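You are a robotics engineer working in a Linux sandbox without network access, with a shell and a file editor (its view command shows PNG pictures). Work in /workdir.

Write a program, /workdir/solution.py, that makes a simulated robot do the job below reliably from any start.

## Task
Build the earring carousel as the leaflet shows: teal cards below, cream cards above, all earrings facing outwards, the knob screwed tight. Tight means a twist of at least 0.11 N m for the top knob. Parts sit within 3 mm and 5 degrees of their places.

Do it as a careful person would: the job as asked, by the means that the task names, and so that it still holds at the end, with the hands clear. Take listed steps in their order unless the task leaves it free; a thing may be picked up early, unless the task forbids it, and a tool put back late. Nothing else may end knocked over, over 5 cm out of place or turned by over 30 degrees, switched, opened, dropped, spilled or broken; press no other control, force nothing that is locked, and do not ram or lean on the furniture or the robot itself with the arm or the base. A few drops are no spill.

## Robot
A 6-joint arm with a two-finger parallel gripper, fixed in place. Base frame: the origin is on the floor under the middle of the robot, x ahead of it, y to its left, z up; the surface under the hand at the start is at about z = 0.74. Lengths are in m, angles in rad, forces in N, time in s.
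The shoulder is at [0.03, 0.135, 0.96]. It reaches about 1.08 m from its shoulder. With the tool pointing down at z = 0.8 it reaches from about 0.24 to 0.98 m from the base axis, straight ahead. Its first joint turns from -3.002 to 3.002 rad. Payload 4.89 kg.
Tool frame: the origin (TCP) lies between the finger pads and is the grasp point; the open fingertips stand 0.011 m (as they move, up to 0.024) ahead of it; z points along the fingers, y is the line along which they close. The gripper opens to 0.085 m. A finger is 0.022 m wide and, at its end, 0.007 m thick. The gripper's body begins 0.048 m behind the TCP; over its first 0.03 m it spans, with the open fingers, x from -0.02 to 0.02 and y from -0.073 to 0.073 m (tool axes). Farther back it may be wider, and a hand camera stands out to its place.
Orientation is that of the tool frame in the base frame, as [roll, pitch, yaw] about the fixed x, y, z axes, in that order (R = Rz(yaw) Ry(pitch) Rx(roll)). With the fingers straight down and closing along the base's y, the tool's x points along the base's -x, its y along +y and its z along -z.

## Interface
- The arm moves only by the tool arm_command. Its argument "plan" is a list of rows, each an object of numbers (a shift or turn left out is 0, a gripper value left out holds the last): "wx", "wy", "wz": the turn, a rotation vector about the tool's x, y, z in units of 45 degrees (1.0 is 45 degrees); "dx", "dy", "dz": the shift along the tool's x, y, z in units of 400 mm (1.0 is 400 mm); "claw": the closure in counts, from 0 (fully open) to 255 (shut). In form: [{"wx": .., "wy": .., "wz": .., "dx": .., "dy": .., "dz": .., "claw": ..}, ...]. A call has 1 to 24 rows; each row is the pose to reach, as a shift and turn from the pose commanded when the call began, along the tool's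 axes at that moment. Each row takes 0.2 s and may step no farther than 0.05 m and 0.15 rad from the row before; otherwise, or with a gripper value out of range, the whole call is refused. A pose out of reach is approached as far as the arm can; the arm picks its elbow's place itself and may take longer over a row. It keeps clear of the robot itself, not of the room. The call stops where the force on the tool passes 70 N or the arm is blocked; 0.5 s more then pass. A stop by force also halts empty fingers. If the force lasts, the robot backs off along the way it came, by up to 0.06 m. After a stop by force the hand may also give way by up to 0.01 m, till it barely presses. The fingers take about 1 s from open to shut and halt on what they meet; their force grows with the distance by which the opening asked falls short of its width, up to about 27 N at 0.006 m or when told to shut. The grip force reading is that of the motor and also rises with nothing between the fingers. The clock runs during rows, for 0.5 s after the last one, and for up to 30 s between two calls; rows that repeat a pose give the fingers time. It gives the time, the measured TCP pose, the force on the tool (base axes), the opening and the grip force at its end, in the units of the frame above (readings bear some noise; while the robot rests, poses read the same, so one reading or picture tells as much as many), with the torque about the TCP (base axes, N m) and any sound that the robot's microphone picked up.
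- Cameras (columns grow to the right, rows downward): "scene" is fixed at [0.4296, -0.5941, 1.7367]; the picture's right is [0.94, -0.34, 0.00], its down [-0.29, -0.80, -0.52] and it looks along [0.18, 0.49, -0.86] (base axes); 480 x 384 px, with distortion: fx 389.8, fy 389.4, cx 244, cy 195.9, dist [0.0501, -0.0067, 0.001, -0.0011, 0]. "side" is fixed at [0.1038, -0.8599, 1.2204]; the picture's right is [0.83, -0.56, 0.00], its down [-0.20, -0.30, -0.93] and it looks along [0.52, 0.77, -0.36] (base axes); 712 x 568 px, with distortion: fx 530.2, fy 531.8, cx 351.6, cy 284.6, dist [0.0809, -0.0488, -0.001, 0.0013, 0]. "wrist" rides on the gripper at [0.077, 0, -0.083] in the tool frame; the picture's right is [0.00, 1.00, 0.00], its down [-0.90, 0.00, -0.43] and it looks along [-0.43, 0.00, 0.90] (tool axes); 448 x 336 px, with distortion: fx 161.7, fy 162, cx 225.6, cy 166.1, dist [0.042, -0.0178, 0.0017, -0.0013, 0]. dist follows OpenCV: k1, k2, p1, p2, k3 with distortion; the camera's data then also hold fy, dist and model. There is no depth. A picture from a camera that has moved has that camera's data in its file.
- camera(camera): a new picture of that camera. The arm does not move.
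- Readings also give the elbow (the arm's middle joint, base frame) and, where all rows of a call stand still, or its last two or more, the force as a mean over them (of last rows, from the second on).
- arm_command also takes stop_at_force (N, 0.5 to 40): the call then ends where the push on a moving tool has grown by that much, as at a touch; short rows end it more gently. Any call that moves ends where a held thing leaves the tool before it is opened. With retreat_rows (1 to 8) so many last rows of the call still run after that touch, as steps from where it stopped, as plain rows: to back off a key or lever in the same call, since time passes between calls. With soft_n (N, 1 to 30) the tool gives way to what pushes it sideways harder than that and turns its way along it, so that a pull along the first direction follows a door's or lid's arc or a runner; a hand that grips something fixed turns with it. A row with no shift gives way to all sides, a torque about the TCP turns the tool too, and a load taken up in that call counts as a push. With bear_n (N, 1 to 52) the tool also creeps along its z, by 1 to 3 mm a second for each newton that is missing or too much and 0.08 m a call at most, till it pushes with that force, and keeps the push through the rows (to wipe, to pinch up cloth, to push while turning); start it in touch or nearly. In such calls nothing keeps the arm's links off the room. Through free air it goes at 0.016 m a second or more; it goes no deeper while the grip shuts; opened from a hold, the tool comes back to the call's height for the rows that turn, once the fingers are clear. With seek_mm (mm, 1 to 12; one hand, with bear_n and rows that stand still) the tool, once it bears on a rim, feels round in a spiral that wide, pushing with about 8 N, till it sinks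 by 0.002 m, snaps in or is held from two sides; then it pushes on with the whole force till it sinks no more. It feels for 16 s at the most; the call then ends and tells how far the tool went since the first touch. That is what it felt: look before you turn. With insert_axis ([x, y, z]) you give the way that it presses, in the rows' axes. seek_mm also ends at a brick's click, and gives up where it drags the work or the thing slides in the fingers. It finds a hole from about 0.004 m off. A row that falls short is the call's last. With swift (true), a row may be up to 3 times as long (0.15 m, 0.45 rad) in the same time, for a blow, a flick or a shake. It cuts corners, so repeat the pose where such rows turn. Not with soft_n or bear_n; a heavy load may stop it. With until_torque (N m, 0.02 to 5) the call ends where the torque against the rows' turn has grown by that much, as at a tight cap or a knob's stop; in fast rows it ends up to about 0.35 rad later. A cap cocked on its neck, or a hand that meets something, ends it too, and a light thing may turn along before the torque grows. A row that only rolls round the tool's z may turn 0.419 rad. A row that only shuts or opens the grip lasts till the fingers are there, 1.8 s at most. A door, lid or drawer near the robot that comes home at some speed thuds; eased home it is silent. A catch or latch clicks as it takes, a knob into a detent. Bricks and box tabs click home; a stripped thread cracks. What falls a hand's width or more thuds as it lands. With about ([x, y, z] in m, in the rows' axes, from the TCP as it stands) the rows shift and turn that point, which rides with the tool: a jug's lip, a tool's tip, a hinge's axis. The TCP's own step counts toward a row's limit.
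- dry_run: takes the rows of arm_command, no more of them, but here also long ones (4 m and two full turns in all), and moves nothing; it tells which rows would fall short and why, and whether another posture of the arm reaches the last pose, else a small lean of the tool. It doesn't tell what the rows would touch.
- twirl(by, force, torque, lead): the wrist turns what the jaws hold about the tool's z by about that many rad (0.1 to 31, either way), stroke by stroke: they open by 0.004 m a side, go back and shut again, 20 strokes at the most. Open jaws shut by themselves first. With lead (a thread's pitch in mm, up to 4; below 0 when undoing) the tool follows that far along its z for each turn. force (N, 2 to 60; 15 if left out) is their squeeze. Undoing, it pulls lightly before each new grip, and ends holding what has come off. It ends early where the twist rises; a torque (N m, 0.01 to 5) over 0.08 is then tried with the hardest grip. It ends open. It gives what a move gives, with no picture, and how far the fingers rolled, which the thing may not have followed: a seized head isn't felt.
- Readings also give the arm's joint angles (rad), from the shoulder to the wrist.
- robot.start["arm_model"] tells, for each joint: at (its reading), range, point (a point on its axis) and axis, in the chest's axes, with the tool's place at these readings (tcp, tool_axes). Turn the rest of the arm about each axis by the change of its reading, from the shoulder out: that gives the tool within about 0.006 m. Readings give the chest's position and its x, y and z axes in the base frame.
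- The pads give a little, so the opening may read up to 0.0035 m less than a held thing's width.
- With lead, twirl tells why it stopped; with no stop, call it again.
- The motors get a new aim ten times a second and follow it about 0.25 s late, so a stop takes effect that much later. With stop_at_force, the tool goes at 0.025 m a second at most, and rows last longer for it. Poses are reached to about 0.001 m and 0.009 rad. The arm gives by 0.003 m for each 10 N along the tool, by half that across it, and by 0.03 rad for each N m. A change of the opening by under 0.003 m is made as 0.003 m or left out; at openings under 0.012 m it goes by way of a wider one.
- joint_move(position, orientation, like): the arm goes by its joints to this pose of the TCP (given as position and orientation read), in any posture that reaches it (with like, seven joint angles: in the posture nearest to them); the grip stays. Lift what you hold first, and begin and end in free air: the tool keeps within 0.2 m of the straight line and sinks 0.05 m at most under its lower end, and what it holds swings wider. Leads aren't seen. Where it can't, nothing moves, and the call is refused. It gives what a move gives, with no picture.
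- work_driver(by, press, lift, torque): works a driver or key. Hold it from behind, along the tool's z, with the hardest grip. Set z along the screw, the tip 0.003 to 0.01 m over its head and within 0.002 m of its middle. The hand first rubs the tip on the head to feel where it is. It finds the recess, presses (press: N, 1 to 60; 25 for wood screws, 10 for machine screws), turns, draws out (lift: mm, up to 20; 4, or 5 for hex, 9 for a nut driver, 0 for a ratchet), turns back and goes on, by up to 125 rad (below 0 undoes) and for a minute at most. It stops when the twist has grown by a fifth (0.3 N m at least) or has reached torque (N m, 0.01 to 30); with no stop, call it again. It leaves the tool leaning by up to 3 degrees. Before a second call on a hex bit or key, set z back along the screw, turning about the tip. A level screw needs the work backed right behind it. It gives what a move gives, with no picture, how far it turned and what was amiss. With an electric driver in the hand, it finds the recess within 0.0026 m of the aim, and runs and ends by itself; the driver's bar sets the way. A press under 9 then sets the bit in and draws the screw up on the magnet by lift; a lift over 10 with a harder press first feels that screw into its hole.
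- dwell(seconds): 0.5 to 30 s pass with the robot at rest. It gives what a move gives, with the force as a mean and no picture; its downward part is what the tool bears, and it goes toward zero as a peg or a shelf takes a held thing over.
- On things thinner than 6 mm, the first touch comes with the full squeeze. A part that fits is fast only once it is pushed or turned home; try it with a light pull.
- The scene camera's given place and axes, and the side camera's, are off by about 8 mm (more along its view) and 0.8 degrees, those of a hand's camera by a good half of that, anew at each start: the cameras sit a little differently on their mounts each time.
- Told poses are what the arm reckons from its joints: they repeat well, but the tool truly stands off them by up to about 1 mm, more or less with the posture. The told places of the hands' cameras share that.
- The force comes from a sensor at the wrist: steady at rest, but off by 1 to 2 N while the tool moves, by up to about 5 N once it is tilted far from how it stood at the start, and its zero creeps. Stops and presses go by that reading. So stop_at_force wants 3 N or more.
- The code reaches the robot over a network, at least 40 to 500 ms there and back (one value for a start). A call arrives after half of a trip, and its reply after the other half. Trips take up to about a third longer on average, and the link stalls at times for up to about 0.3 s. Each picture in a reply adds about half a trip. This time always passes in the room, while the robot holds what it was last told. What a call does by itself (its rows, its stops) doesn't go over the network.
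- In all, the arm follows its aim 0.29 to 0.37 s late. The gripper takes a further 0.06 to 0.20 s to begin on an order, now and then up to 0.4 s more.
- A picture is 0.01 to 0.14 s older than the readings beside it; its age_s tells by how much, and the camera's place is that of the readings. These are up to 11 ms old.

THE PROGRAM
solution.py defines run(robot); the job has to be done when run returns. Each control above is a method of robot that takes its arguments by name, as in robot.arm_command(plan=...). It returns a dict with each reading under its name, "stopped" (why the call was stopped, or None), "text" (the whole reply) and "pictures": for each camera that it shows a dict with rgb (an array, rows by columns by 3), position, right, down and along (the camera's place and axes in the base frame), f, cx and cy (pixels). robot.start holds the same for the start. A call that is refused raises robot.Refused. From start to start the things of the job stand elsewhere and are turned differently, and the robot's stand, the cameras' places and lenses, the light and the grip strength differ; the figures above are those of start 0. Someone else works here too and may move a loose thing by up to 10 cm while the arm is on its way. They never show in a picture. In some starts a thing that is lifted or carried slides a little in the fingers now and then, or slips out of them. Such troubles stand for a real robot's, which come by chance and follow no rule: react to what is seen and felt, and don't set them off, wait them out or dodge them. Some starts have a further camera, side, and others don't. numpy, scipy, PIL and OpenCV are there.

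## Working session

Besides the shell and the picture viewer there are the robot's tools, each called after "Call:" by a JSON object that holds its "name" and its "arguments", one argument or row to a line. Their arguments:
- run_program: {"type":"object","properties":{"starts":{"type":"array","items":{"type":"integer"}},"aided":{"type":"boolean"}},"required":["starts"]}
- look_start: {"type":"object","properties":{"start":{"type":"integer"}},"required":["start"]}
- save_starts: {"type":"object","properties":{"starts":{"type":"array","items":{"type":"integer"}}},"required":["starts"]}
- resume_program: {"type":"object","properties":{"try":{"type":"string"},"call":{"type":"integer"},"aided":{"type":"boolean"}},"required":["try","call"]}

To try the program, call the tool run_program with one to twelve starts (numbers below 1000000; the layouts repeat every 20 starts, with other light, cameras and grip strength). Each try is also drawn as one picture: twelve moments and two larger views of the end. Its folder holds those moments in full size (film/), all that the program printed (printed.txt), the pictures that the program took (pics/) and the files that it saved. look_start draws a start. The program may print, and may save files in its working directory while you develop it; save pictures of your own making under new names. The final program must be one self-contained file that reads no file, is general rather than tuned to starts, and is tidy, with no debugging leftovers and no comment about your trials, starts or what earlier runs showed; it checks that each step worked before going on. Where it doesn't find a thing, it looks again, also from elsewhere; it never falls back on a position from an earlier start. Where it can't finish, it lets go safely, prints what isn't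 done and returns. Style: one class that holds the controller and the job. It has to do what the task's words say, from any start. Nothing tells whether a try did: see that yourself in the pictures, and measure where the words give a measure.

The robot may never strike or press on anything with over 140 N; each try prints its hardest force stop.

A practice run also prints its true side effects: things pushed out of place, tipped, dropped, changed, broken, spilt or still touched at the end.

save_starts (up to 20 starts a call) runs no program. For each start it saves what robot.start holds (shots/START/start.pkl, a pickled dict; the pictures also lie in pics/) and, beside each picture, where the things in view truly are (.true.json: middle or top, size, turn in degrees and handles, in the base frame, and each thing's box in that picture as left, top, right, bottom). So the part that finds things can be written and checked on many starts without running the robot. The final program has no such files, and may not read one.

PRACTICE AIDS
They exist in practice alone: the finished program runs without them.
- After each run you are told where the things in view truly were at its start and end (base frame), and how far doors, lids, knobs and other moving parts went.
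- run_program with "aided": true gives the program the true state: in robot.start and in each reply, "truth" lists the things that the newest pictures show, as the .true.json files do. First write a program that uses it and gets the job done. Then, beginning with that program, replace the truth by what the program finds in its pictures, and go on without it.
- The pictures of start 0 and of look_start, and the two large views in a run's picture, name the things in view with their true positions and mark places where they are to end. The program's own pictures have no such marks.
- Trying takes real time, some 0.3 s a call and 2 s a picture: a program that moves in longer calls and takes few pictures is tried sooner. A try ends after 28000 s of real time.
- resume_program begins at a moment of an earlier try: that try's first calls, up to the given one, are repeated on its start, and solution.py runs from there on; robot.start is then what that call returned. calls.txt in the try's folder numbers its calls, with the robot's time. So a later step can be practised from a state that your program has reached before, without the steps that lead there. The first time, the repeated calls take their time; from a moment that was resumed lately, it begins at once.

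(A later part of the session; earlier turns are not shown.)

Call:
{"name": "run_program", "arguments": {
  "starts": [138,139,140,141,142,143,144,145,146,147,148,149],
  "aided": true
}}

```text
start 138: the program ran to its end; ended at 929 s after 390 calls; force stops 0; side effects: none; picture: runs/057_start138/film.png
truly, at the start (base frame, m): carousel foot middle [0.608, -0.186, 0.842], turned -78.0 degrees; bearing ring middle [0.64, 0.306, 0.745], turned -124.0 degrees; spacer tube middle [0.591, -0.072, 0.767], turned -1.0 degrees; large tier middle [0.543, 0.064, 0.76], turned 109.0 degrees; earring card middle [0.773, 0.221, 0.782], turned -76.0 degrees; earring card middle [0.823, 0.023, 0.782], turned -76.0 degrees; earring card middle [0.753, -0.336, 0.782], turned -89.0 degrees; earring card middle [0.754, -0.404, 0.782], turned -89.0 degrees; small tier middle [0.573, -0.485, 0.775], turned -114.0 degrees; earring card middle [0.79, 0.155, 0.782], turned -76.0 degrees; earring card middle [0.84, -0.043, 0.782], turned -76.0 degrees; earring card middle [0.751, -0.268, 0.782], turned -89.0 degrees; earring card middle [0.758, -0.54, 0.782], turned -89.0 degrees; top knob middle [0.686, -0.365, 0.749], turned -106.0 degrees; earring card middle [0.807, 0.089, 0.782], turned -76.0 degrees; card rack middle [0.809, 0.09, 0.751], turned -76.0 degrees
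truly, at the end (base frame, m): carousel foot middle [0.608, -0.186, 0.842], turned -78.0 degrees; bearing ring middle [0.608, -0.186, 0.761], turned -137.0 degrees; spacer tube middle [0.608, -0.186, 0.834], turned 2.0 degrees; large tier middle [0.608, -0.186, 0.786], turned 67.0 degrees; earring card middle [0.584, -0.242, 0.806], turned -23.0 degrees; earring card middle [0.664, -0.209, 0.806], turned 67.0 degrees; earring card middle [0.632, -0.13, 0.806], turned 157.0 degrees; earring card middle [0.552, -0.162, 0.806], turned -113.0 degrees; small tier middle [0.608, -0.186, 0.896], turned -113.0 degrees; earring card middle [0.625, -0.146, 0.901], turned 157.0 degrees; earring card middle [0.592, -0.225, 0.901], turned -23.0 degrees; earring card middle [0.647, -0.204, 0.901], turned 67.0 degrees; earring card middle [0.569, -0.169, 0.901], turned -113.0 degrees; top knob middle [0.608, -0.186, 0.941], turned -76.0 degrees; card rack middle [0.756, -0.404, 0.751], turned -88.0 degrees; earring card middle [0.756, -0.472, 0.782], turned -88.0 degrees
Setback at cream card 1: the arm stopped in row 4: the held thing left the tool; the commanded pose is now the measured one.
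The carousel is built.

start 139: the program ran to its end; ended at 1123 s after 607 calls; force stops 0; side effects: none; picture: runs/057_start139/film.png
truly, at the start (base frame, m): carousel foot middle [0.567, -0.231, 0.842], turned -90.0 degrees; bearing ring middle [0.813, -0.145, 0.745], turned -112.0 degrees; spacer tube middle [0.631, 0.183, 0.767], turned -129.0 degrees; large tier middle [0.498, 0.018, 0.76], turned -176.0 degrees; earring card middle [0.742, 0.18, 0.782], turned -91.0 degrees; earring card middle [0.739, -0.024, 0.782], turned -91.0 degrees; earring card middle [0.746, -0.342, 0.782], turned -77.0 degrees; earring card middle [0.761, -0.408, 0.782], turned -77.0 degrees; small tier middle [0.568, -0.459, 0.775], turned -176.0 degrees; earring card middle [0.741, 0.112, 0.782], turned -91.0 degrees; earring card middle [0.739, -0.092, 0.782], turned -91.0 degrees; earring card middle [0.73, -0.276, 0.782], turned -77.0 degrees; earring card middle [0.793, -0.54, 0.782], turned -77.0 degrees; top knob middle [0.605, -0.357, 0.749], turned 72.0 degrees
truly, at the end (base frame, m): carousel foot middle [0.567, -0.231, 0.842], turned -90.0 degrees; bearing ring middle [0.566, -0.231, 0.761], turned -159.0 degrees; spacer tube middle [0.567, -0.23, 0.834], turned -130.0 degrees; large tier middle [0.567, -0.231, 0.786], turned 179.0 degrees; earring card middle [0.567, -0.17, 0.806], turned 179.0 degrees; earring card middle [0.628, -0.231, 0.806], turned 89.0 degrees; earring card middle [0.566, -0.291, 0.806], turned -1.0 degrees; earring card middle [0.508, -0.229, 0.806], turned -91.0 degrees; small tier middle [0.567, -0.231, 0.896], turned 177.0 degrees; earring card middle [0.568, -0.188, 0.901], turned 177.0 degrees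; earring card middle [0.609, -0.233, 0.901], turned 87.0 degrees; earring card middle [0.564, -0.273, 0.901], turned -3.0 degrees; earring card middle [0.524, -0.228, 0.901], turned -93.0 degrees; top knob middle [0.567, -0.231, 0.941], turned 77.0 degrees; card rack middle [0.763, -0.408, 0.751], turned -77.0 degrees
Setback at the large tier: the large tier slid in the fingers.
Setback at teal card 1: the arm stopped in row 4: the held thing left the tool; the commanded pose is now the measured one.
Setback at teal card 3: the arm stopped in row 18: the held thing left the tool; the commanded pose is now the measured one.
The carousel is built.

start 140: the program ran to its end; ended at 819 s after 375 calls; force stops 0; side effects: none; picture: runs/057_start140/film.png
truly, at the start (base frame, m): carousel foot middle [0.538, -0.06, 0.842], turned 79.0 degrees; bearing ring middle [0.797, 0.428, 0.745], turned 68.0 degrees; spacer tube middle [0.786, 0.105, 0.767], turned -164.0 degrees; large tier middle [0.469, 0.152, 0.76], turned -132.0 degrees; earring card middle [0.718, 0.209, 0.782], turned -94.0 degrees; earring card middle [0.705, 0.005, 0.782], turned -94.0 degrees; earring card middle [0.807, -0.246, 0.782], turned -87.0 degrees; earring card middle [0.81, -0.313, 0.782], turned -87.0 degrees; small tier middle [0.49, -0.281, 0.775], turned -128.0 degrees; earring card middle [0.713, 0.141, 0.782], turned -94.0 degrees; earring card middle [0.7, -0.063, 0.782], turned -94.0 degrees; earring card middle [0.803, -0.178, 0.782], turned -87.0 degrees; earring card middle [0.817, -0.449, 0.782], turned -87.0 degrees; top knob middle [0.694, -0.358, 0.749], turned 153.0 degrees; earring card middle [0.709, 0.073, 0.782], turned -94.0 degrees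; card rack middle [0.711, 0.073, 0.751], turned -94.0 degrees
truly, at the end (base frame, m): carousel foot middle [0.538, -0.06, 0.842], turned 79.0 degrees; bearing ring middle [0.538, -0.06, 0.761], turned 89.0 degrees; spacer tube middle [0.538, -0.06, 0.834], turned 179.0 degrees; large tier middle [0.538, -0.06, 0.786], turned -157.0 degrees; earring card middle [0.482, -0.084, 0.806], turned -67.0 degrees; earring card middle [0.562, -0.116, 0.806], turned 23.0 degrees; earring card middle [0.594, -0.037, 0.806], turned 113.0 degrees; earring card middle [0.515, -0.004, 0.806], turned -157.0 degrees; small tier middle [0.538, -0.06, 0.896], turned -157.0 degrees; earring card middle [0.577, -0.044, 0.901], turned 113.0 degrees; earring card middle [0.522, -0.02, 0.901], turned -157.0 degrees; earring card middle [0.554, -0.098, 0.901], turned 23.0 degrees; earring card middle [0.499, -0.076, 0.901], turned -67.0 degrees; top knob middle [0.538, -0.06, 0.941], turned 159.0 degrees; earring card middle [0.709, 0.073, 0.782], turned -94.0 degrees; card rack middle [0.711, 0.073, 0.751], turned -94.0 degrees
Setback at cream card 1: the arm stopped in row 4: the held thing left the tool; the commanded pose is now the measured one.
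The carousel is built.

start 141: the program ran to its end; ended at 825 s after 382 calls; force stops 0; side effects: none; picture: runs/057_start141/film.png
truly, at the start (base frame, m): carousel foot middle [0.522, -0.202, 0.842], turned 178.0 degrees; bearing ring middle [0.617, 0.223, 0.745], turned 160.0 degrees; spacer tube middle [0.598, 0.156, 0.767], turned -3.0 degrees; large tier middle [0.545, 0.011, 0.76], turned 19.0 degrees; earring card middle [0.684, 0.152, 0.782], turned -89.0 degrees; earring card middle [0.688, -0.051, 0.782], turned -89.0 degrees; earring card middle [0.743, -0.382, 0.782], turned -90.0 degrees; earring card middle [0.743, -0.45, 0.782], turned -90.0 degrees; small tier middle [0.613, -0.374, 0.775], turned -79.0 degrees; earring card middle [0.685, 0.084, 0.782], turned -89.0 degrees; earring card middle [0.69, -0.119, 0.782], turned -89.0 degrees; earring card middle [0.743, -0.314, 0.782], turned -90.0 degrees; earring card middle [0.743, -0.586, 0.782], turned -90.0 degrees; top knob middle [0.594, -0.634, 0.749], turned 8.0 degrees; earring card middle [0.687, 0.016, 0.782], turned -89.0 degrees; card rack middle [0.689, 0.017, 0.751], turned -89.0 degrees
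truly, at the end (base frame, m): carousel foot middle [0.522, -0.202, 0.842], turned 178.0 degrees; bearing ring middle [0.522, -0.202, 0.761], turned 139.0 degrees; spacer tube middle [0.522, -0.202, 0.834], turned -20.0 degrees; large tier middle [0.522, -0.202, 0.786], turned 25.0 degrees; earring card middle [0.577, -0.176, 0.806], turned 115.0 degrees; earring card middle [0.467, -0.228, 0.806], turned -65.0 degrees; earring card middle [0.496, -0.148, 0.806], turned -155.0 degrees; earring card middle [0.548, -0.257, 0.806], turned 25.0 degrees; small tier middle [0.522, -0.202, 0.896], turned -65.0 degrees; earring card middle [0.559, -0.184, 0.901], turned 115.0 degrees; earring card middle [0.504, -0.164, 0.901], turned -155.0 degrees; earring card middle [0.539, -0.241, 0.901], turned 25.0 degrees; earring card middle [0.483, -0.221, 0.901], turned -65.0 degrees; top knob middle [0.522, -0.202, 0.941], turned 12.0 degrees; earring card middle [0.686, 0.016, 0.782], turned -89.0 degrees
The carousel is built.

start 142: the program ran to its end; ended at 926 s after 450 calls; force stops 0; side effects: none; picture: runs/057_start142/film.png
truly, at the start (base frame, m): carousel foot middle [0.647, -0.149, 0.842], turned 2.0 degrees; bearing ring middle [0.723, 0.202, 0.745], turned 168.0 degrees; spacer tube middle [0.861, 0.309, 0.767], turned -126.0 degrees; large tier middle [0.653, 0.041, 0.76], turned -77.0 degrees; earring card middle [0.846, 0.191, 0.782], turned -90.0 degrees; earring card middle [0.847, -0.013, 0.782], turned -90.0 degrees; earring card middle [0.862, -0.262, 0.782], turned -89.0 degrees; earring card middle [0.864, -0.33, 0.782], turned -89.0 degrees; small tier middle [0.7, -0.381, 0.775], turned -73.0 degrees; earring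 card middle [0.846, 0.123, 0.782], turned -90.0 degrees; earring card middle [0.848, -0.081, 0.782], turned -90.0 degrees; earring card middle [0.861, -0.194, 0.782], turned -89.0 degrees; earring card middle [0.866, -0.466, 0.782], turned -89.0 degrees; top knob middle [0.681, -0.49, 0.749], turned 146.0 degrees; earring card middle [0.847, 0.055, 0.782], turned -90.0 degrees; card rack middle [0.849, 0.055, 0.751], turned -90.0 degrees
truly, at the end (base frame, m): carousel foot middle [0.647, -0.149, 0.842], turned 2.0 degrees; bearing ring middle [0.648, -0.149, 0.761], turned 160.0 degrees; spacer tube middle [0.647, -0.149, 0.834], turned -123.0 degrees; large tier middle [0.647, -0.149, 0.786], turned -88.0 degrees; earring card middle [0.65, -0.209, 0.806], turned 2.0 degrees; earring card middle [0.644, -0.089, 0.806], turned -178.0 degrees; earring card middle [0.708, -0.147, 0.806], turned 92.0 degrees; earring card middle [0.586, -0.152, 0.806], turned -88.0 degrees; small tier middle [0.647, -0.149, 0.896], turned -87.0 degrees; earring card middle [0.646, -0.107, 0.901], turned -177.0 degrees; earring card middle [0.689, -0.148, 0.901], turned 93.0 degrees; earring card middle [0.648, -0.192, 0.901], turned 3.0 degrees; earring card middle [0.604, -0.152, 0.901], turned -87.0 degrees; top knob middle [0.647, -0.149, 0.941], turned 151.0 degrees; earring card middle [0.846, 0.055, 0.782], turned -90.0 degrees
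Setback at teal card 2: the arm stopped in row 9: the held thing left the tool; the commanded pose is now the measured one.
The carousel is built.

start 143: the program ran to its end; ended at 889 s after 368 calls; force stops 0; side effects: none; picture: runs/057_start143/film.png
truly, at the start (base frame, m): carousel foot middle [0.628, -0.001, 0.842], turned -95.0 degrees; bearing ring middle [0.637, 0.35, 0.745], turned 12.0 degrees; spacer tube middle [0.492, 0.218, 0.767], turned 173.0 degrees; large tier middle [0.62, 0.18, 0.76], turned -84.0 degrees; earring card middle [0.758, 0.251, 0.782], turned -85.0 degrees; earring card middle [0.777, 0.048, 0.782], turned -85.0 degrees; earring card middle [0.693, -0.202, 0.782], turned -80.0 degrees; earring card middle [0.704, -0.269, 0.782], turned -80.0 degrees; small tier middle [0.485, -0.2, 0.775], turned 87.0 degrees; earring card middle [0.765, 0.184, 0.782], turned -85.0 degrees; earring card middle [0.783, -0.019, 0.782], turned -85.0 degrees; earring card middle [0.681, -0.135, 0.782], turned -80.0 degrees; earring card middle [0.727, -0.403, 0.782], turned -80.0 degrees; top knob middle [0.539, -0.379, 0.749], turned -95.0 degrees
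truly, at the end (base frame, m): carousel foot middle [0.628, -0.001, 0.842], turned -95.0 degrees; bearing ring middle [0.628, 0.0, 0.761], turned 24.0 degrees; spacer tube middle [0.627, -0.001, 0.834], turned -179.0 degrees; large tier middle [0.627, -0.001, 0.786], turned -90.0 degrees; earring card middle [0.567, -0.001, 0.806], turned -90.0 degrees; earring card middle [0.688, -0.001, 0.806], turned 90.0 degrees; earring card middle [0.627, 0.06, 0.806], turned 180.0 degrees; earring card middle [0.627, -0.06, 0.806], turned 0.0 degrees; small tier middle [0.627, -0.001, 0.896], turned 91.0 degrees; earring card middle [0.629, -0.044, 0.901], turned 1.0 degrees; earring card middle [0.627, 0.042, 0.901], turned -179.0 degrees; earring card middle [0.669, -0.001, 0.901], turned 91.0 degrees; earring card middle [0.585, -0.003, 0.901], turned -89.0 degrees; top knob middle [0.628, -0.001, 0.941], turned -91.0 degrees; earring card middle [0.77, 0.116, 0.782], turned -85.0 degrees; card rack middle [0.772, 0.116, 0.751], turned -85.0 degrees
The carousel is built.

start 144: the program ran to its end; ended at 1721 s after 801 calls; force stops 0; side effects: none; picture: runs/057_start144/film.png
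truly, at the start (base frame, m): carousel foot middle [0.591, -0.166, 0.842], turned -94.0 degrees; bearing ring middle [0.609, 0.195, 0.745], turned 50.0 degrees; spacer tube middle [0.55, 0.229, 0.767], turned -92.0 degrees; large tier middle [0.591, 0.057, 0.76], turned 89.0 degrees; earring card middle [0.754, 0.245, 0.782], turned -78.0 degrees; earring card middle [0.797, 0.046, 0.782], turned -78.0 degrees; earring card middle [0.752, -0.28, 0.782], turned -86.0 degrees; earring card middle [0.756, -0.348, 0.782], turned -86.0 degrees; small tier middle [0.54, -0.413, 0.775], turned 1.0 degrees; earring card middle [0.768, 0.179, 0.782], turned -78.0 degrees; earring card middle [0.811, -0.021, 0.782], turned -78.0 degrees; earring card middle [0.747, -0.213, 0.782], turned -86.0 degrees; earring card middle [0.766, -0.484, 0.782], turned -86.0 degrees; top knob middle [0.743, -0.62, 0.749], turned 9.0 degrees; earring card middle [0.783, 0.112, 0.782], turned -78.0 degrees; card rack middle [0.784, 0.113, 0.751], turned -78.0 degrees
truly, at the end (base frame, m): carousel foot middle [0.591, -0.166, 0.842], turned -94.0 degrees; bearing ring middle [0.591, -0.166, 0.761], turned -23.0 degrees; spacer tube middle [0.591, -0.166, 0.834], turned -84.0 degrees; large tier middle [0.591, -0.166, 0.786], turned 69.0 degrees; earring card middle [0.613, -0.11, 0.806], turned 159.0 degrees; earring card middle [0.57, -0.223, 0.806], turned -21.0 degrees; earring card middle [0.648, -0.188, 0.806], turned 69.0 degrees; earring card middle [0.534, -0.146, 0.806], turned -111.0 degrees; small tier middle [0.591, -0.166, 0.896], turned -20.0 degrees; earring card middle [0.631, -0.176, 0.908], turned 70.0 degrees; earring card middle [0.576, -0.206, 0.901], turned -20.0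 degrees; earring card middle [0.746, -0.213, 0.782], turned -86.0 degrees; earring card middle [0.551, -0.151, 0.901], turned -110.0 degrees; top knob middle [0.591, -0.166, 0.941], turned 13.0 degrees; card rack middle [0.758, -0.348, 0.751], turned -86.0 degrees; earring card middle [0.761, -0.416, 0.782], turned -86.0 degrees
Setback at cream card 3: the arm stopped in row 4: the held thing left the tool; the commanded pose is now the measured one.
Setback at cream card 3: the arm stopped in row 4: the held thing left the tool; the commanded pose is now the measured one.
Setback at cream card 3: the arm stopped in row 24: the held thing left the tool; the commanded pose is now the measured one.
Setback at cream card 3: the cream card is not seen in its place.
Setback at cream card 3: the cream card is nowhere to be seen.
Setback at cream card 3: the cream card is not seen in its place.
f.plan_for(poses)).get("would fall short") or ""
             ~~~~~~~~~~~~~~~~~~^^^^^^^^^^^^^^^^^^^^^^^^^^^
  File "solution.py", line 2071, in call
    if s.n>EXP.get('limit',700): raise SystemExit('call limit')
                                 ^^^^^^^^^^^^^^^^^^^^^^^^^^^^^^
SystemExit: call limit

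start 145: the program ran to its end; ended at 1255 s after 509 calls; force stops 0; side effects: none; picture: runs/057_start145/film.png
truly, at the start (base frame, m): carousel foot middle [0.632, -0.101, 0.842], turned 21.0 degrees; bearing ring middle [1.007, 0.184, 0.745], turned -172.0 degrees; spacer tube middle [0.677, 0.358, 0.767], turned -74.0 degrees; large tier middle [0.575, 0.157, 0.76], turned -152.0 degrees; earring card middle [0.819, 0.391, 0.782], turned -79.0 degrees; earring card middle [0.857, 0.191, 0.782], turned -79.0 degrees; earring card middle [0.847, -0.141, 0.782], turned -95.0 degrees; earring card middle [0.841, -0.209, 0.782], turned -95.0 degrees; small tier middle [0.635, -0.289, 0.775], turned -122.0 degrees; earring card middle [0.831, 0.325, 0.782], turned -79.0 degrees; earring card middle [0.87, 0.124, 0.782], turned -79.0 degrees; earring card middle [0.853, -0.074, 0.782], turned -95.0 degrees; earring card middle [0.83, -0.345, 0.782], turned -95.0 degrees; top knob middle [0.751, -0.44, 0.749], turned 165.0 degrees; earring card middle [0.836, -0.277, 0.782], turned -95.0 degrees; card rack middle [0.843, -0.209, 0.751], turned -95.0 degrees
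truly, at the end (base frame, m): carousel foot middle [0.632, -0.101, 0.842], turned 21.0 degrees; bearing ring middle [0.632, -0.1, 0.761], turned -156.0 degrees; spacer tube middle [0.633, -0.101, 0.834], turned -73.0 degrees; large tier middle [0.633, -0.101, 0.786], turned -178.0 degrees; earring card middle [0.572, -0.103, 0.806], turned -88.0 degrees; earring card middle [0.636, -0.162, 0.806], turned 2.0 degrees; earring card middle [0.631, -0.04, 0.806], turned -178.0 degrees; earring card middle [0.693, -0.099, 0.806], turned 92.0 degrees; small tier middle [0.633, -0.1, 0.896], turned -87.0 degrees; earring card middle [0.635, -0.143, 0.901], turned 3.0 degrees; earring card middle [0.675, -0.098, 0.901], turned 93.0 degrees; earring card middle [0.738, -0.013, 0.742], turned -120.0 degrees; earring card middle [0.59, -0.102, 0.901], turned -87.0 degrees; top knob middle [0.632, -0.101, 0.941], turned 179.0 degrees; card rack middle [0.843, -0.209, 0.751], turned -95.0 degrees; earring card middle [0.835, -0.277, 0.782], turned -95.0 degrees
Setback at cream card 3: the arm stopped in row 14: the held thing left the tool; the commanded pose is now the measured one.
Setback at cream card 3: the arm stopped in row 21: the held thing left the tool; the commanded pose is now the measured one.
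Setback at cream card 4: the arm stopped in row 8: the held thing left the tool; the commanded pose is now the measured one.
Setback at cream card 4: the arm stopped in row 2: the arm was blocked (forearm on something outside); the commanded pose is now the measured one.
Setback at cream card 4: the arm stopped in row 2: the arm was blocked (forearm on something outside); the commanded pose is now the measured one.
Setback at cream card 4: the arm stopped in row 2: the arm was blocked (forearm on something outside); the commanded pose is now the measured one.
Setback at cream card 4: the arm stopped in row 2: the arm was blocked (forearm on something outside); the commanded pose is now the measured one.
Setback at cream card 4: the arm stopped in row 2: the arm was blocked (forearm on something outside); the commanded pose is now the measured one.
Setback at cream card 4: the arm stopped in row 2: the arm was blocked (forearm on something outside); the commanded pose is now the measured one.
Setback at cream card 4: the arm stopped in row 2: the arm was blocked (forearm on something outside); the commanded pose is now the measured one.
Not done: cream card 4, the check of the cream cards

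start 146: the program ran to its end; ended at 831 s after 353 calls; force stops 0; side effects: none; picture: runs/057_start146/film.png
truly, at the start (base frame, m): carousel foot middle [0.585, -0.198, 0.842], turned -90.0 degrees; bearing ring middle [0.86, -0.101, 0.745], turned -102.0 degrees; spacer tube middle [0.666, -0.052, 0.767], turned -161.0 degrees; large tier middle [0.518, -0.015, 0.76], turned -93.0 degrees; earring card middle [0.724, 0.147, 0.782], turned -84.0 degrees; earring card middle [0.747, -0.056, 0.782], turned -84.0 degrees; earring card middle [0.727, -0.364, 0.782], turned -90.0 degrees; earring card middle [0.727, -0.432, 0.782], turned -90.0 degrees; small tier middle [0.619, -0.365, 0.775], turned -176.0 degrees; earring card middle [0.731, 0.079, 0.782], turned -84.0 degrees; earring card middle [0.754, -0.123, 0.782], turned -84.0 degrees; earring card middle [0.728, -0.296, 0.782], turned -90.0 degrees; earring card middle [0.727, -0.568, 0.782], turned -90.0 degrees; top knob middle [0.433, -0.296, 0.749], turned 113.0 degrees; earring card middle [0.739, 0.012, 0.782], turned -84.0 degrees; card rack middle [0.741, 0.012, 0.751], turned -84.0 degrees
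truly, at the end (base frame, m): carousel foot middle [0.579, -0.198, 0.842], turned -95.0 degrees; bearing ring middle [0.58, -0.198, 0.761], turned -120.0 degrees; spacer tube middle [0.579, -0.198, 0.834], turned -172.0 degrees; large tier middle [0.579, -0.198, 0.786], turned -98.0 degrees; earring card middle [0.587, -0.137, 0.806], turned 172.0 degrees; earring card middle [0.57, -0.258, 0.806], turned -8.0 degrees; earring card middle [0.639, -0.205, 0.806], turned 82.0 degrees; earring card middle [0.52, -0.189, 0.806], turned -98.0 degrees; small tier middle [0.58, -0.198, 0.896], turned 179.0 degrees; earring card middle [0.732, 0.079, 0.782], turned -84.0 degrees; earring card middle [0.754, -0.123, 0.782], turned -84.0 degrees; earring card middle [0.696, -0.124, 0.742], turned -159.0 degrees; earring card middle [0.537, -0.197, 0.901], turned -91.0 degrees; top knob middle [0.579, -0.198, 0.941], turned 51.0 degrees; earring card middle [0.739, 0.012, 0.782], turned -84.0 degrees; card rack middle [0.741, 0.012, 0.751], turned -84.0 degrees
Setback at cream card 2: the arm stopped in row 21: the held thing left the tool; the commanded pose is now the measured one.
Setback at cream card 2: the arm stopped in row 20: the arm was blocked (forearm on something outside); the commanded pose is now the measured one.
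Setback at cream card 2: the arm stopped in row 19: the arm was blocked (forearm on something outside); the commanded pose is now the measured one.
Setback at cream card 2: the arm stopped in row 17: the arm was blocked (forearm on something outside); the commanded pose is now the measured one.
Setback at cream card 2: the arm stopped in row 17: the arm was blocked (forearm on something outside); the commanded pose is now the measured one.
Setback at cream card 2: the arm stopped in row 17: the arm was blocked (forearm on something outside); the commanded pose is now the measured one.
Setback at cream card 2: the arm stopped in row 17: the arm was blocked (forearm on something outside); the commanded pose is now the measured one.
Setback at cream card 2: the arm stopped in row 17: the arm was blocked (forearm on something outside); the commanded pose is now the measured one.
Not done: cream card 2, cream card 3, cream card 4, the check of the cream cards

start 147: the program ran to its end; ended at 1182 s after 546 calls; force stops 0; side effects: none; picture: runs/057_start147/film.png
truly, at the start (base frame, m): carousel foot middle [0.448, -0.451, 0.842], turned -22.0 degrees; bearing ring middle [0.634, -0.566, 0.745], turned -15.0 degrees; spacer tube middle [0.526, -0.125, 0.767], turned 50.0 degrees; large tier middle [0.599, -0.327, 0.76], turned 135.0 degrees; earring card middle [0.909, -0.282, 0.782], turned -137.0 degrees; earring card middle [0.759, -0.42, 0.782], turned -137.0 degrees; earring card middle [0.375, -0.733, 0.782], turned -136.0 degrees; earring card middle [0.326, -0.78, 0.782], turned -136.0 degrees; small tier middle [0.242, -0.567, 0.775], turned -41.0 degrees; earring card middle [0.859, -0.328, 0.782], turned -137.0 degrees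; earring card middle [0.709, -0.466, 0.782], turned -137.0 degrees; earring card middle [0.424, -0.685, 0.782], turned -136.0 degrees; earring card middle [0.229, -0.875, 0.782], turned -136.0 degrees; top knob middle [0.234, -0.961, 0.749], turned -102.0 degrees
truly, at the end (base frame, m): carousel foot middle [0.448, -0.451, 0.842], turned -22.0 degrees; bearing ring middle [0.448, -0.451, 0.761], turned -14.0 degrees; spacer tube middle [0.448, -0.451, 0.834], turned 44.0 degrees; large tier middle [0.448, -0.451, 0.786], turned 135.0 degrees; earring card middle [0.49, -0.409, 0.806], turned 135.0 degrees; earring card middle [0.405, -0.408, 0.806], turned -135.0 degrees; earring card middle [0.491, -0.494, 0.806], turned 45.0 degrees; earring card middle [0.406, -0.495, 0.806], turned -45.0 degrees; small tier middle [0.448, -0.451, 0.896], turned -46.0 degrees; earring card middle [0.418, -0.421, 0.901], turned -136.0 degrees; earring card middle [0.478, -0.422, 0.901], turned 134.0 degrees; earring card middle [0.477, -0.482, 0.901], turned 44.0 degrees; earring card middle [0.418, -0.481, 0.901], turned -46.0 degrees; top knob middle [0.448, -0.451, 0.941], turned -117.0 degrees; earring card middle [0.809, -0.374, 0.782], turned -137.0 degrees; card rack middle [0.81, -0.375, 0.751], turned -137.0 degrees
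Setback at the large tier: the arm stopped in row 6: the held thing left the tool; the commanded pose is now the measured one.
Setback at teal card 1: the arm stopped in row 5: the held thing left the tool; the commanded pose is now the measured one.
Setback at cream card 3: the arm stopped in row 13: the held thing left the tool; the commanded pose is now the measured one.
The carousel is built.

start 148: the program ran to its end; ended at 857 s after 378 calls; force stops 0; side effects: none; picture: runs/057_start148/film.png
truly, at the start (base frame, m): carousel foot middle [0.64, -0.178, 0.842], turned 119.0 degrees; bearing ring middle [0.758, 0.367, 0.745], turned 171.0 degrees; spacer tube middle [0.776, 0.04, 0.767], turned -51.0 degrees; large tier middle [0.646, 0.202, 0.76], turned 46.0 degrees; earring card middle [0.891, 0.217, 0.782], turned -97.0 degrees; earring card middle [0.864, 0.015, 0.782], turned -97.0 degrees; earring card middle [0.873, -0.331, 0.782], turned -104.0 degrees; earring card middle [0.857, -0.397, 0.782], turned -104.0 degrees; small tier middle [0.686, -0.381, 0.775], turned 51.0 degrees; earring card middle [0.882, 0.15, 0.782], turned -97.0 degrees; earring card middle [0.856, -0.053, 0.782], turned -97.0 degrees; earring card middle [0.889, -0.265, 0.782], turned -104.0 degrees; earring card middle [0.824, -0.529, 0.782], turned -104.0 degrees; top knob middle [0.793, -0.146, 0.749], turned -80.0 degrees
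truly, at the end (base frame, m): carousel foot middle [0.64, -0.178, 0.842], turned 119.0 degrees; bearing ring middle [0.64, -0.178, 0.761], turned 174.0 degrees; spacer tube middle [0.639, -0.178, 0.834], turned -47.0 degrees; large tier middle [0.639, -0.178, 0.786], turned 45.0 degrees; earring card middle [0.683, -0.135, 0.806], turned 135.0 degrees; earring card middle [0.681, -0.222, 0.806], turned 45.0 degrees; earring card middle [0.596, -0.135, 0.806], turned -135.0 degrees; earring card middle [0.597, -0.221, 0.806], turned -45.0 degrees; small tier middle [0.64, -0.179, 0.896], turned 45.0 degrees; earring card middle [0.67, -0.149, 0.901], turned 135.0 degrees; earring card middle [0.67, -0.209, 0.901], turned 45.0 degrees; earring card middle [0.61, -0.149, 0.901], turned -135.0 degrees; earring card middle [0.61, -0.21, 0.901], turned -45.0 degrees; top knob middle [0.64, -0.178, 0.941], turned -74.0 degrees; earring card middle [0.84, -0.463, 0.782], turned -104.0 degrees; card rack middle [0.859, -0.397, 0.751], turned -104.0 degrees
The carousel is built.

start 149: the program ran to its end; ended at 1032 s after 491 calls; force stops 0; side effects: none; picture: runs/057_start149/film.png
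truly, at the start (base frame, m): carousel foot middle [0.607, -0.035, 0.842], turned -56.0 degrees; bearing ring middle [0.887, 0.292, 0.745], turned -19.0 degrees; spacer tube middle [0.562, 0.434, 0.767], turned -1.0 degrees; large tier middle [0.646, 0.164, 0.76], turned -97.0 degrees; earring card middle [0.893, 0.216, 0.782], turned -86.0 degrees; earring card middle [0.908, 0.013, 0.782], turned -86.0 degrees; earring card middle [0.766, -0.274, 0.782], turned -93.0 degrees; earring card middle [0.762, -0.342, 0.782], turned -93.0 degrees; small tier middle [0.613, -0.237, 0.775], turned -68.0 degrees; earring card middle [0.898, 0.149, 0.782], turned -86.0 degrees; earring card middle [0.913, -0.055, 0.782], turned -86.0 degrees; earring card middle [0.769, -0.206, 0.782], turned -93.0 degrees; earring card middle [0.756, -0.478, 0.782], turned -93.0 degrees; top knob middle [0.86, -0.406, 0.749], turned 13.0 degrees; earring card middle [0.903, 0.081, 0.782], turned -86.0 degrees
truly, at the end (base frame, m): carousel foot middle [0.607, -0.035, 0.842], turned -56.0 degrees; bearing ring middle [0.607, -0.035, 0.761], turned -22.0 degrees; spacer tube middle [0.607, -0.035, 0.834], turned -4.0 degrees; large tier middle [0.606, -0.036, 0.786], turned -114.0 degrees; earring card middle [0.551, -0.011, 0.806], turned -114.0 degrees; earring card middle [0.662, -0.06, 0.806], turned 66.0 degrees; earring card middle [0.581, -0.091, 0.806], turned -24.0 degrees; earring card middle [0.631, 0.02, 0.806], turned 156.0 degrees; small tier middle [0.607, -0.035, 0.896], turned -23.0 degrees; earring card middle [0.589, -0.074, 0.901], turned -23.0 degrees; earring card middle [0.568, -0.018, 0.901], turned -113.0 degrees; earring card middle [0.624, 0.003, 0.901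], turned 157.0 degrees; earring card middle [0.647, -0.051, 0.901], turned 67.0 degrees; top knob middle [0.607, -0.035, 0.941], turned 10.0 degrees
Setback at teal card 3: the arm stopped in row 4: the held thing left the tool; the commanded pose is now the measured one.
Setback at teal card 4: the arm stopped in row 18: the held thing left the tool; the commanded pose is now the measured one.
Setback at the knob: the arm stopped in row 6: the held thing left the tool; the commanded pose is now the measured one.
The carousel is built.
```

```bash
cd /workdir; sed 's/  */ /g' runs/057_start146/log.txt | sed -n '/STEP 12/,$p' | grep -v "search\|measure" | cut -c1-230 | head -50; echo; sed 's/  */ /g' runs/057_start145/log.txt | sed -n '/STEP 14/,$p' | grep -v "search\|measure" | cut -c1-230 | head -40; ls runs/057_start146/film
```

```text
[283 638s] STEP 12 cream card 2
[286 642s] seated cream card 34/41 move [-0.1 0.4 0.3 0.3 -1. 0.2] err [ 1.7 0.4 -0.2] yaw -0.1 tilt 0
[286 642s] read True pattern 0.35
[286 642s] PICK cream card tilt 40 gyaw -90.0 roll -2.5 span 0.72 gaps [20. 20. 20. 20. 20. 20. 8.]
[293 654s] picked w 0.002 err [ 1.8 -0.2 0.2] yaw -0.2 tilt 0
[293 654s] ENTER roll 1.3 gaps [20. 5.3 14.2 20. 20. 20. 20. ] held err [ 1.8 -0.2 0.2] yaw -0.2 tilt 0
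[294 654s] STOP [] row 21: the held thing left the tool; the [0.6821, -0.2291, 0.9813] [-1.3, 4.0, -1.3] 0.0 
[295 654s] SLIDE cream card world [ -45.8 26.9 -129.7] tilt 0.0 -> 3.0 at [0.645, -0.202, 0.806] after 6.6 w 0.0
[300 665s] LOST ['cream card'] v 66
[303 670s] LOCATED cream card at [ 692.2 -199.1 1. ] lean 90 x_up -1.00 top 100 base None err [ 0.2 -0.1 -1.2] yaw -6.7 tilt 90
[306 690s] STOP [3] row 8: the force on the tool changed by a [0.7077, -0.1961, 0.7685] [0.2, 0.5, 1.6] 0.0 
[308 694s] STOP [12] row 20: the arm was blocked (forearm on s [0.7076, -0.1416, 0.7769] [-1.2, 1.6, -0.1] 0.0 
[309 694s] MOVED carousel foot [0.585, -0.198, 0.842] -90.0 0 -> [0.58, -0.188, 0.848] -91.0 6 tool [0.7076, -0.1416, 0.7769]
[309 694s] MOVED bearing ring [0.585, -0.197, 0.761] -116.0 0 -> [0.583, -0.195, 0.768] -117.0 6 tool [0.7076, -0.1416, 0.7769]
[309 694s] MOVED spacer tube [0.585, -0.198, 0.834] -166.0 0 -> [0.58, -0.189, 0.84] -167.0 6 tool [0.7076, -0.1416, 0.7769]
[309 694s] MOVED large tier [0.585, -0.198, 0.786] -93.0 0 -> [0.582, -0.193, 0.793] -94.0 6 tool [0.7076, -0.1416, 0.7769]
[309 694s] MOVED earring card [0.587, -0.139, 0.807] 177.0 0 -> [0.585, -0.131, 0.807] 177.0 8 tool [0.7076, -0.1416, 0.7769]
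[309 694s] MOVED earring card [0.582, -0.257, 0.806] -3.0 0 -> [0.577, -0.249, 0.818] -3.0 8 tool [0.7076, -0.1416, 0.7769]
[309 694s] MOVED earring card [0.644, -0.201, 0.805] 87.0 1 -> [0.639, -0.196, 0.815] 86.0 7 tool [0.7076, -0.1416, 0.7769]
[309 694s] MOVED earring card [0.526, -0.194, 0.805] -93.0 1 -> [0.521, -0.188, 0.81] -94.0 7 tool [0.7076, -0.1416, 0.7769]
[309 694s] MOVED small tier [0.585, -0.198, 0.896] 178.0 0 -> [0.578, -0.183, 0.902] 177.0 6 tool [0.7076, -0.1416, 0.7769]
[309 694s] MOVED earring card [0.543, -0.196, 0.902] -92.0 1 -> [0.535, -0.18, 0.905] -93.0 8 tool [0.7076, -0.1416, 0.7769]
[309 694s] MOVED top knob [0.585, -0.198, 0.941] 58.0 0 -> [0.576, -0.179, 0.947] 57.0 6 tool [0.7076, -0.1416, 0.7769]
[311 700s] MOVED carousel foot [0.58, -0.188, 0.848] -91.0 6 -> [0.583, -0.198, 0.842] -92.0 0 tool [0.7069, -0.1403, 0.8152]
[311 700s] MOVED bearing ring [0.583, -0.195, 0.768] -117.0 6 -> [0.583, -0.197, 0.761] -117.0 0 tool [0.7069, -0.1403, 0.8152]
[311 700s] MOVED spacer tube [0.58, -0.189, 0.84] -167.0 6 -> [0.583, -0.198, 0.834] -169.0 0 tool [0.7069, -0.1403, 0.8152]
[311 700s] MOVED large tier [0.582, -0.193, 0.793] -94.0 6 -> [0.582, -0.198, 0.786] -94.0 0 tool [0.7069, -0.1403, 0.8152]
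[311 700s] MOVED earring card [0.585, -0.131, 0.807] 177.0 8 -> [0.588, -0.137, 0.806] 176.0 3 tool [0.7069, -0.1403, 0.8152]
[311 700s] MOVED earring card [0.577, -0.249, 0.818] -3.0 8 -> [0.578, -0.257, 0.806] -4.0 1 tool [0.7069, -0.1403, 0.8152]
[311 700s] MOVED earring card [0.639, -0.196, 0.815] 86.0 7 -> [0.643, -0.202, 0.806] 86.0 3 tool [0.7069, -0.1403, 0.8152]
[311 700s] MOVED earring card [0.521, -0.188, 0.81] -94.0 7 -> [0.523, -0.193, 0.806] -94.0 1 tool [0.7069, -0.1403, 0.8152]
[311 700s] MOVED small tier [0.578, -0.183, 0.902] 177.0 6 -> [0.583, -0.198, 0.896] 175.0 0 tool [0.7069, -0.1403, 0.8152]
[311 700s] MOVED earring card [0.535, -0.18, 0.905] -93.0 8 -> [0.541, -0.193, 0.901] -95.0 3 tool [0.7069, -0.1403, 0.8152]
[311 700s] MOVED top knob [0.576, -0.179, 0.947] 57.0 6 -> [0.583, -0.198, 0.941] 56.0 0 tool [0.7069, -0.1403, 0.8152]
[313 712s] STOP [3] row 7: the force on the tool changed by a [0.7075, -0.1954, 0.7668] [-0.4, 0.8, 2.0] 0.0 
[315 715s] STOP [12] row 19: the arm was blocked (forearm on s [0.7074, -0.1513, 0.7851] [-0.7, 0.5, -0.2] 0.0 
[322 737s] STOP [12] row 17: the arm was blocked (forearm on s [0.7104, -0.1577, 0.7822] [-0.2, 0.4, -0.5] 0.0 
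[323 737s] MOVED earring card [0.578, -0.257, 0.806] -4.0 1 -> [0.574, -0.257, 0.806] -6.0 1 tool [0.7104, -0.1577, 0.7822]
[323 737s] MOVED earring card [0.643, -0.202, 0.806] 86.0 3 -> [0.641, -0.204, 0.806] 84.0 2 tool [0.7104, -0.1577, 0.7822]
[323 737s] MOVED earring card [0.523, -0.193, 0.806] -94.0 1 -> [0.521, -0.191, 0.806] -96.0 3 tool [0.7104, -0.1577, 0.7822]
[329 758s] STOP [12] row 17: the arm was blocked (forearm on s [0.7106, -0.1576, 0.7825] [-0.8, 0.3, 0.5] 0.0 
[330 758s] MOVED earring card [0.541, -0.193, 0.901] -95.0 3 -> [0.538, -0.196, 0.901] -93.0 3 tool [0.7106, -0.1576, 0.7825]
[336 781s] STOP [12] row 17: the arm was blocked (forearm on s [0.7113, -0.1584, 0.7821] [-0.3, 1.2, -0.7] 0.0 
[337 781s] MOVED small tier [0.583, -0.198, 0.896] 175.0 0 -> [0.581, -0.197, 0.896] 178.0 0 tool [0.7113, -0.1584, 0.7821]
[337 781s] MOVED top knob [0.583, -0.198, 0.941] 56.0 0 -> [0.581, -0.198, 0.941] 53.0 0 tool [0.7113, -0.1584, 0.7821]
[343 802s] STOP [12] row 17: the arm was blocked (forearm on s [0.7105, -0.1577, 0.7823] [-0.2, 0.5, 0.1] 0.0 
[344 802s] MOVED carousel foot [0.583, -0.198, 0.842] -92.0 0 -> [0.58, -0.198, 0.842] -94.0 0 tool [0.7105, -0.1577, 0.7823]
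[344 802s] MOVED bearing ring [0.583, -0.197, 0.761] -117.0 0 -> [0.58, -0.197, 0.761] -119.0 0 tool [0.7105, -0.1577, 0.7823]
[344 802s] MOVED spacer tube [0.583, -0.198, 0.834] -169.0 0 -> [0.58, -0.197, 0.834] -171.0 0 tool [0.7105, -0.1577, 0.7823]
[344 802s] MOVED large tier [0.582, -0.198, 0.786] -94.0 0 -> [0.58, -0.197, 0.786] -97.0 0 tool [0.7105, -0.1577, 0.7823]

[446 1074s] STEP 14 cream card 4
[450 1083s] seated cream card 38/39 move [ 0. -0.1 -0.1 0.1 0.4 -0. ] err [1.6 0.8 0.8] yaw 0.2 tilt 1
[450 1083s] read True pattern 0.3
[450 1083s] PICK cream card tilt 30 gyaw -90.0 roll -1.9 span 0.71 gaps [20. 20. 20. 20. 20. 20. 20.]
[457 1095s] picked w 0.002 err [0.9 0.7 1.1] yaw 0.0 tilt 0
[457 1095s] ENTER roll -0.4 gaps [20. 5.4 14.9 20. 20. 20. 20. ] held err [0.9 0.7 1.1] yaw 0.0 tilt 0
[458 1095s] STOP [] row 8: the held thing left the tool; the [0.7249, 0.0079, 0.9375] [-0.2, 1.0, 1.3] 0.0 
[459 1095s] SLIDE cream card world [ -54.2 -110.3 11. ] tilt 0.0 -> 0.0 at [0.674, -0.098, 0.901] after 4.9 w 0.0
[464 1106s] LOST ['cream card'] v 88
[467 1110s] LOCATED cream card at [736.8 -13.2 1. ] lean 90 x_up -1.00 top 150 base None err [-1.2 -0.2 -0.2] yaw 33.9 tilt 90
[470 1128s] STOP [20] row 2: the arm was blocked (forearm on so [0.7424, -0.0156, 0.7876] [0.0, -0.2, 0.3] 0.0 
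[476 1148s] STOP [20] row 2: the arm was blocked (forearm on so [0.7408, -0.0158, 0.7869] [0.0, 0.7, 0.1] 0.0 
[482 1169s] STOP [20] row 2: the arm was blocked (forearm on so [0.7418, -0.0161, 0.7877] [-0.4, 0.4, 0.3] 0.0 
[488 1187s] MOVED earring card [0.634, -0.141, 0.902] 2.0 0 -> [0.636, -0.143, 0.901] 3.0 3 tool [0.7388, -0.0147, 0.7746]
[488 1189s] STOP [20] row 2: the arm was blocked (forearm on so [0.7401, -0.0168, 0.7864] [0.2, 0.3, 0.8] 0.0 
[494 1210s] STOP [20] row 2: the arm was blocked (forearm on so [0.7417, -0.0158, 0.7872] [0.1, 0.4, 0.3] 0.0 
[500 1230s] STOP [20] row 2: the arm was blocked (forearm on so [0.7396, -0.0151, 0.7865] [0.4, 0.1, 0.4] 0.0 
[506 1250s] STOP [20] row 2: the arm was blocked (forearm on so [0.742, -0.0164, 0.7868] [-0.1, 0.7, 0.7] 0.0 
[507 1252s] STEP 15 clearing the hand
[509 1255s] PRINT Not done: cream card 4, the check of the cream cards
[509 1255s] real 1442 cpu 196 pics 90
00_0s.png
01_28s.png
02_72s.png
03_101s.png
04_138s.png
05_179s.png
06_223s.png
07_282s.png
08_354s.png
09_550s.png
10_687s.png
11_831s.png
```

View /workdir/runs/057_start146/film.png

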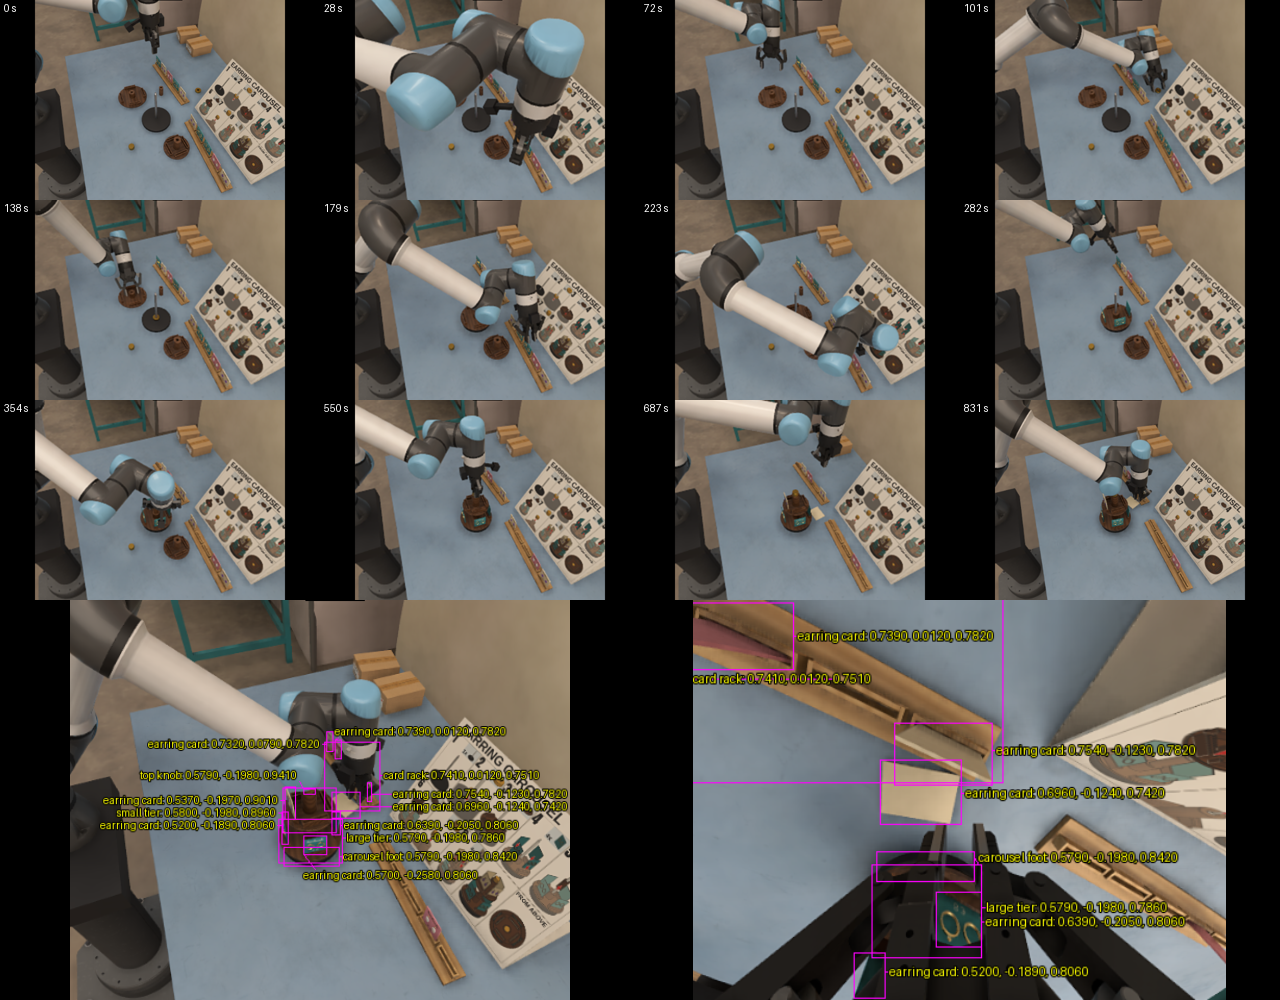

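```bash
cd /workdir; sed -n '/    def links/,/    def plan_for/p' src/c_arm.py;  sed -n '/    def polar/,/    def rehearse/p' src/c_arm.py
```

```text
    def links(self, pose):
        """The arm at a tool pose: points along its links, its stretch and its wrist's roll. None if out of reach."""
        wrist, swing, link, roll = self.wrist(pose)
        ahead, left, up = turn(z=swing)[:3, :3].T
        bend = wrist - WRIST_LINK * unit(link)
        end = bend - WRIST_ASIDE * left
        span = np.linalg.norm(end)
        if not (np.hypot(*wrist[:2]) > 0.27 and np.linalg.norm(link) > 0.24 and 0.2 < span < 0.806):
            return None
        rise = np.arctan2(end[2], end @ ahead) + np.arccos((UPPER_ARM ** 2 + span ** 2 - FOREARM ** 2)
                                                           / (2 * UPPER_ARM * span))
        elbow = UPPER_ARM * (np.cos(rise) * ahead + np.sin(rise) * up)
        forearm = end - elbow
        nod = np.arctan2(forearm @ ahead, forearm[2]) % (2 * np.pi) + np.arctan2(link[2], link @ ahead)
        if not (-1.0 < nod < 4.68 and np.interp(rise, *SWING_RIGHT) < swing < np.interp(rise, *SWING_LEFT)):
            return None
        bones = [(0.135 * left, elbow + 0.135 * left), (elbow, end), (end - 0.03 * left, bend),
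                 (bend - 0.03 * unit(link), wrist), (wrist - 0.03 * pose[:3, 2], wrist + 0.04 * pose[:3, 2])]
        bones = [np.linspace(a, b, int(np.linalg.norm(b - a) / 0.02) + 2) + self.shoulder for a, b in bones]
        hand = apply(pose, [np.zeros(3), CAMERA_MOUNT[:3, 3]])
        if min(cdist(hand, np.vstack(bones[:2])).min(), cdist(hand[:, :2], [self.shoulder[:2]]).min() - 0.03) < 0.14:
            return None
        return SimpleNamespace(points=np.vstack(bones), span=span, roll=roll, fold=-pose[:3, 2] @ left)

    def can_reach(self, pose):
        """Whether the arm can take a pose. A hand that lies nearly level must also be able to tip there on the spot."""
        if any(apart(pose, other, 3) < 0.05 and pose[:3, 2] @ other[:3, 2] > 0.9 for other in self.missed):
            return False
        shares = (1, 0.85, 0.7, 0.5, 0.3) if leaning(pose @ DOWN) > LEVEL else (1,)
        postures = (self.links(self.less_tipped(pose, share)) for share in shares)
        return all(posture and abs(posture.roll) < ROLL_LIMIT for posture in postures)

    def less_tipped(self, pose, share):
        return self.from_polar(self.polar(pose) * [1, 1, 1, 1, share, share]) if share < 1 else pose

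    def plan_for(self, poses):
    def polar(self, pose):
        """A pose as distance and bearing from the first joint, height, yaw as the wrist counts it, and lean."""
        x, y = pose[:2, 3] - self.shoulder[:2]
        axis = np.cross(pose[:3, 2], [0, 0, 1])
        lean = unit(axis) * np.arctan2(np.linalg.norm(axis), -pose[2, 2])
        _, swing, _, roll = self.wrist(pose)
        yaw = swing - roll + wrap(heading(turn(*-lean) @ pose @ DOWN) - swing + roll)
        return np.r_[np.hypot(x, y), np.arctan2(y, x), pose[2, 3], yaw, apply(turn(z=-yaw), lean)[:2]]

    def from_polar(self, point):
        distance, bearing, z, yaw, *lean = point
        x, y = self.shoulder[:2] + distance * np.array([np.cos(bearing), np.sin(bearing)])
        return shift(x, y, z) @ turn(z=yaw) @ turn(*lean) @ DOWN

    def along(self, corners, stride):
        """Poses along a path that is straight between polar corners, eased at both ends."""
        points = resample(corners, np.arange(len(corners)), np.linspace(0, len(corners) - 1, 4 * len(corners) + 20))
        fine = [self.within_reach(self.from_polar(point)) for point in points]
        steps = np.array([step_between(a, b) for a, b in zip(fine, fine[1:])])
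        rows = np.r_[0, np.cumsum(np.maximum(np.linalg.norm(steps[:, :3], axis=1) / stride,
                                             np.linalg.norm(steps[:, 3:], axis=1) / ROW_TURN) + 1e-9)]
        count = int(rows[-1]) + 3
        pace = np.cumsum(np.minimum(1, 0.4 * np.minimum(np.arange(1, count + 1), np.arange(count, 0, -1))))
        paced = resample(points, rows, pace / pace[-1] * rows[-1])
        return [self.within_reach(self.from_polar(point)) for point in paced]

    def route(self, thing, start, end):
        """A level path for a thing between two points: over bare table, in easy reach and clear of the edge."""
        room = np.minimum(self.room(thing), 1.05 - np.linalg.norm(MAP_POINTS - self.shoulder[:2], axis=-1))
        cost = (1 + 10 * np.maximum(1 - room / (thing.model.radius + 2.5 * ROOM), 0) ** 2
                + 15 * (self.beyond_edge(MAP_POINTS) < min(self.beyond_edge(start), self.beyond_edge(end)) - ROOM))
        if thing is not self.held:
            cost += 200 * np.maximum(1 - room / thing.model.extent, 0)
        return cheapest_path(cost, start[:2], end[:2])

    def stations(self, origin, target):
        """Polar points of the way between two poses, before heights are chosen. A load keeps over bare table."""
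        start, end = self.polar(origin), self.polar(target)
        turning = np.linalg.norm((end - start)[3:])
        for pose in origin, target:
            if leaning(pose @ DOWN) > LEVEL and turning > 0.3 and apart(origin, target) > MM:
                via = self.less_tipped(pose, 0.3)
                return np.vstack([self.stations(origin, via), self.stations(via, target)])
        shares = np.linspace(0, 1, int(max(apart(origin, target) / 0.015, turning / 0.15)) + 3)
        points = resample([start, end], [0, 1], shares)
        if self.held and apart(origin, target) > 30 * MM:
            centre = apply(self.in_hand, self.held.model.centre)
            path = self.route(self.held, apply(origin, centre), apply(target, centre))
            lengths = lengths_along(path)
            points[:, 3:] = resample([start[3:], end[3:]], [0.1, 0.9], shares)
            for point, place in zip(points, resample(path, lengths, shares * lengths[-1])):
                x, y = place - self.from_polar(point)[:2, :3] @ centre - self.shoulder[:2]
                point[:2] = np.hypot(x, y), np.arctan2(y, x)
        return points

    def rehearse(self, path):
```

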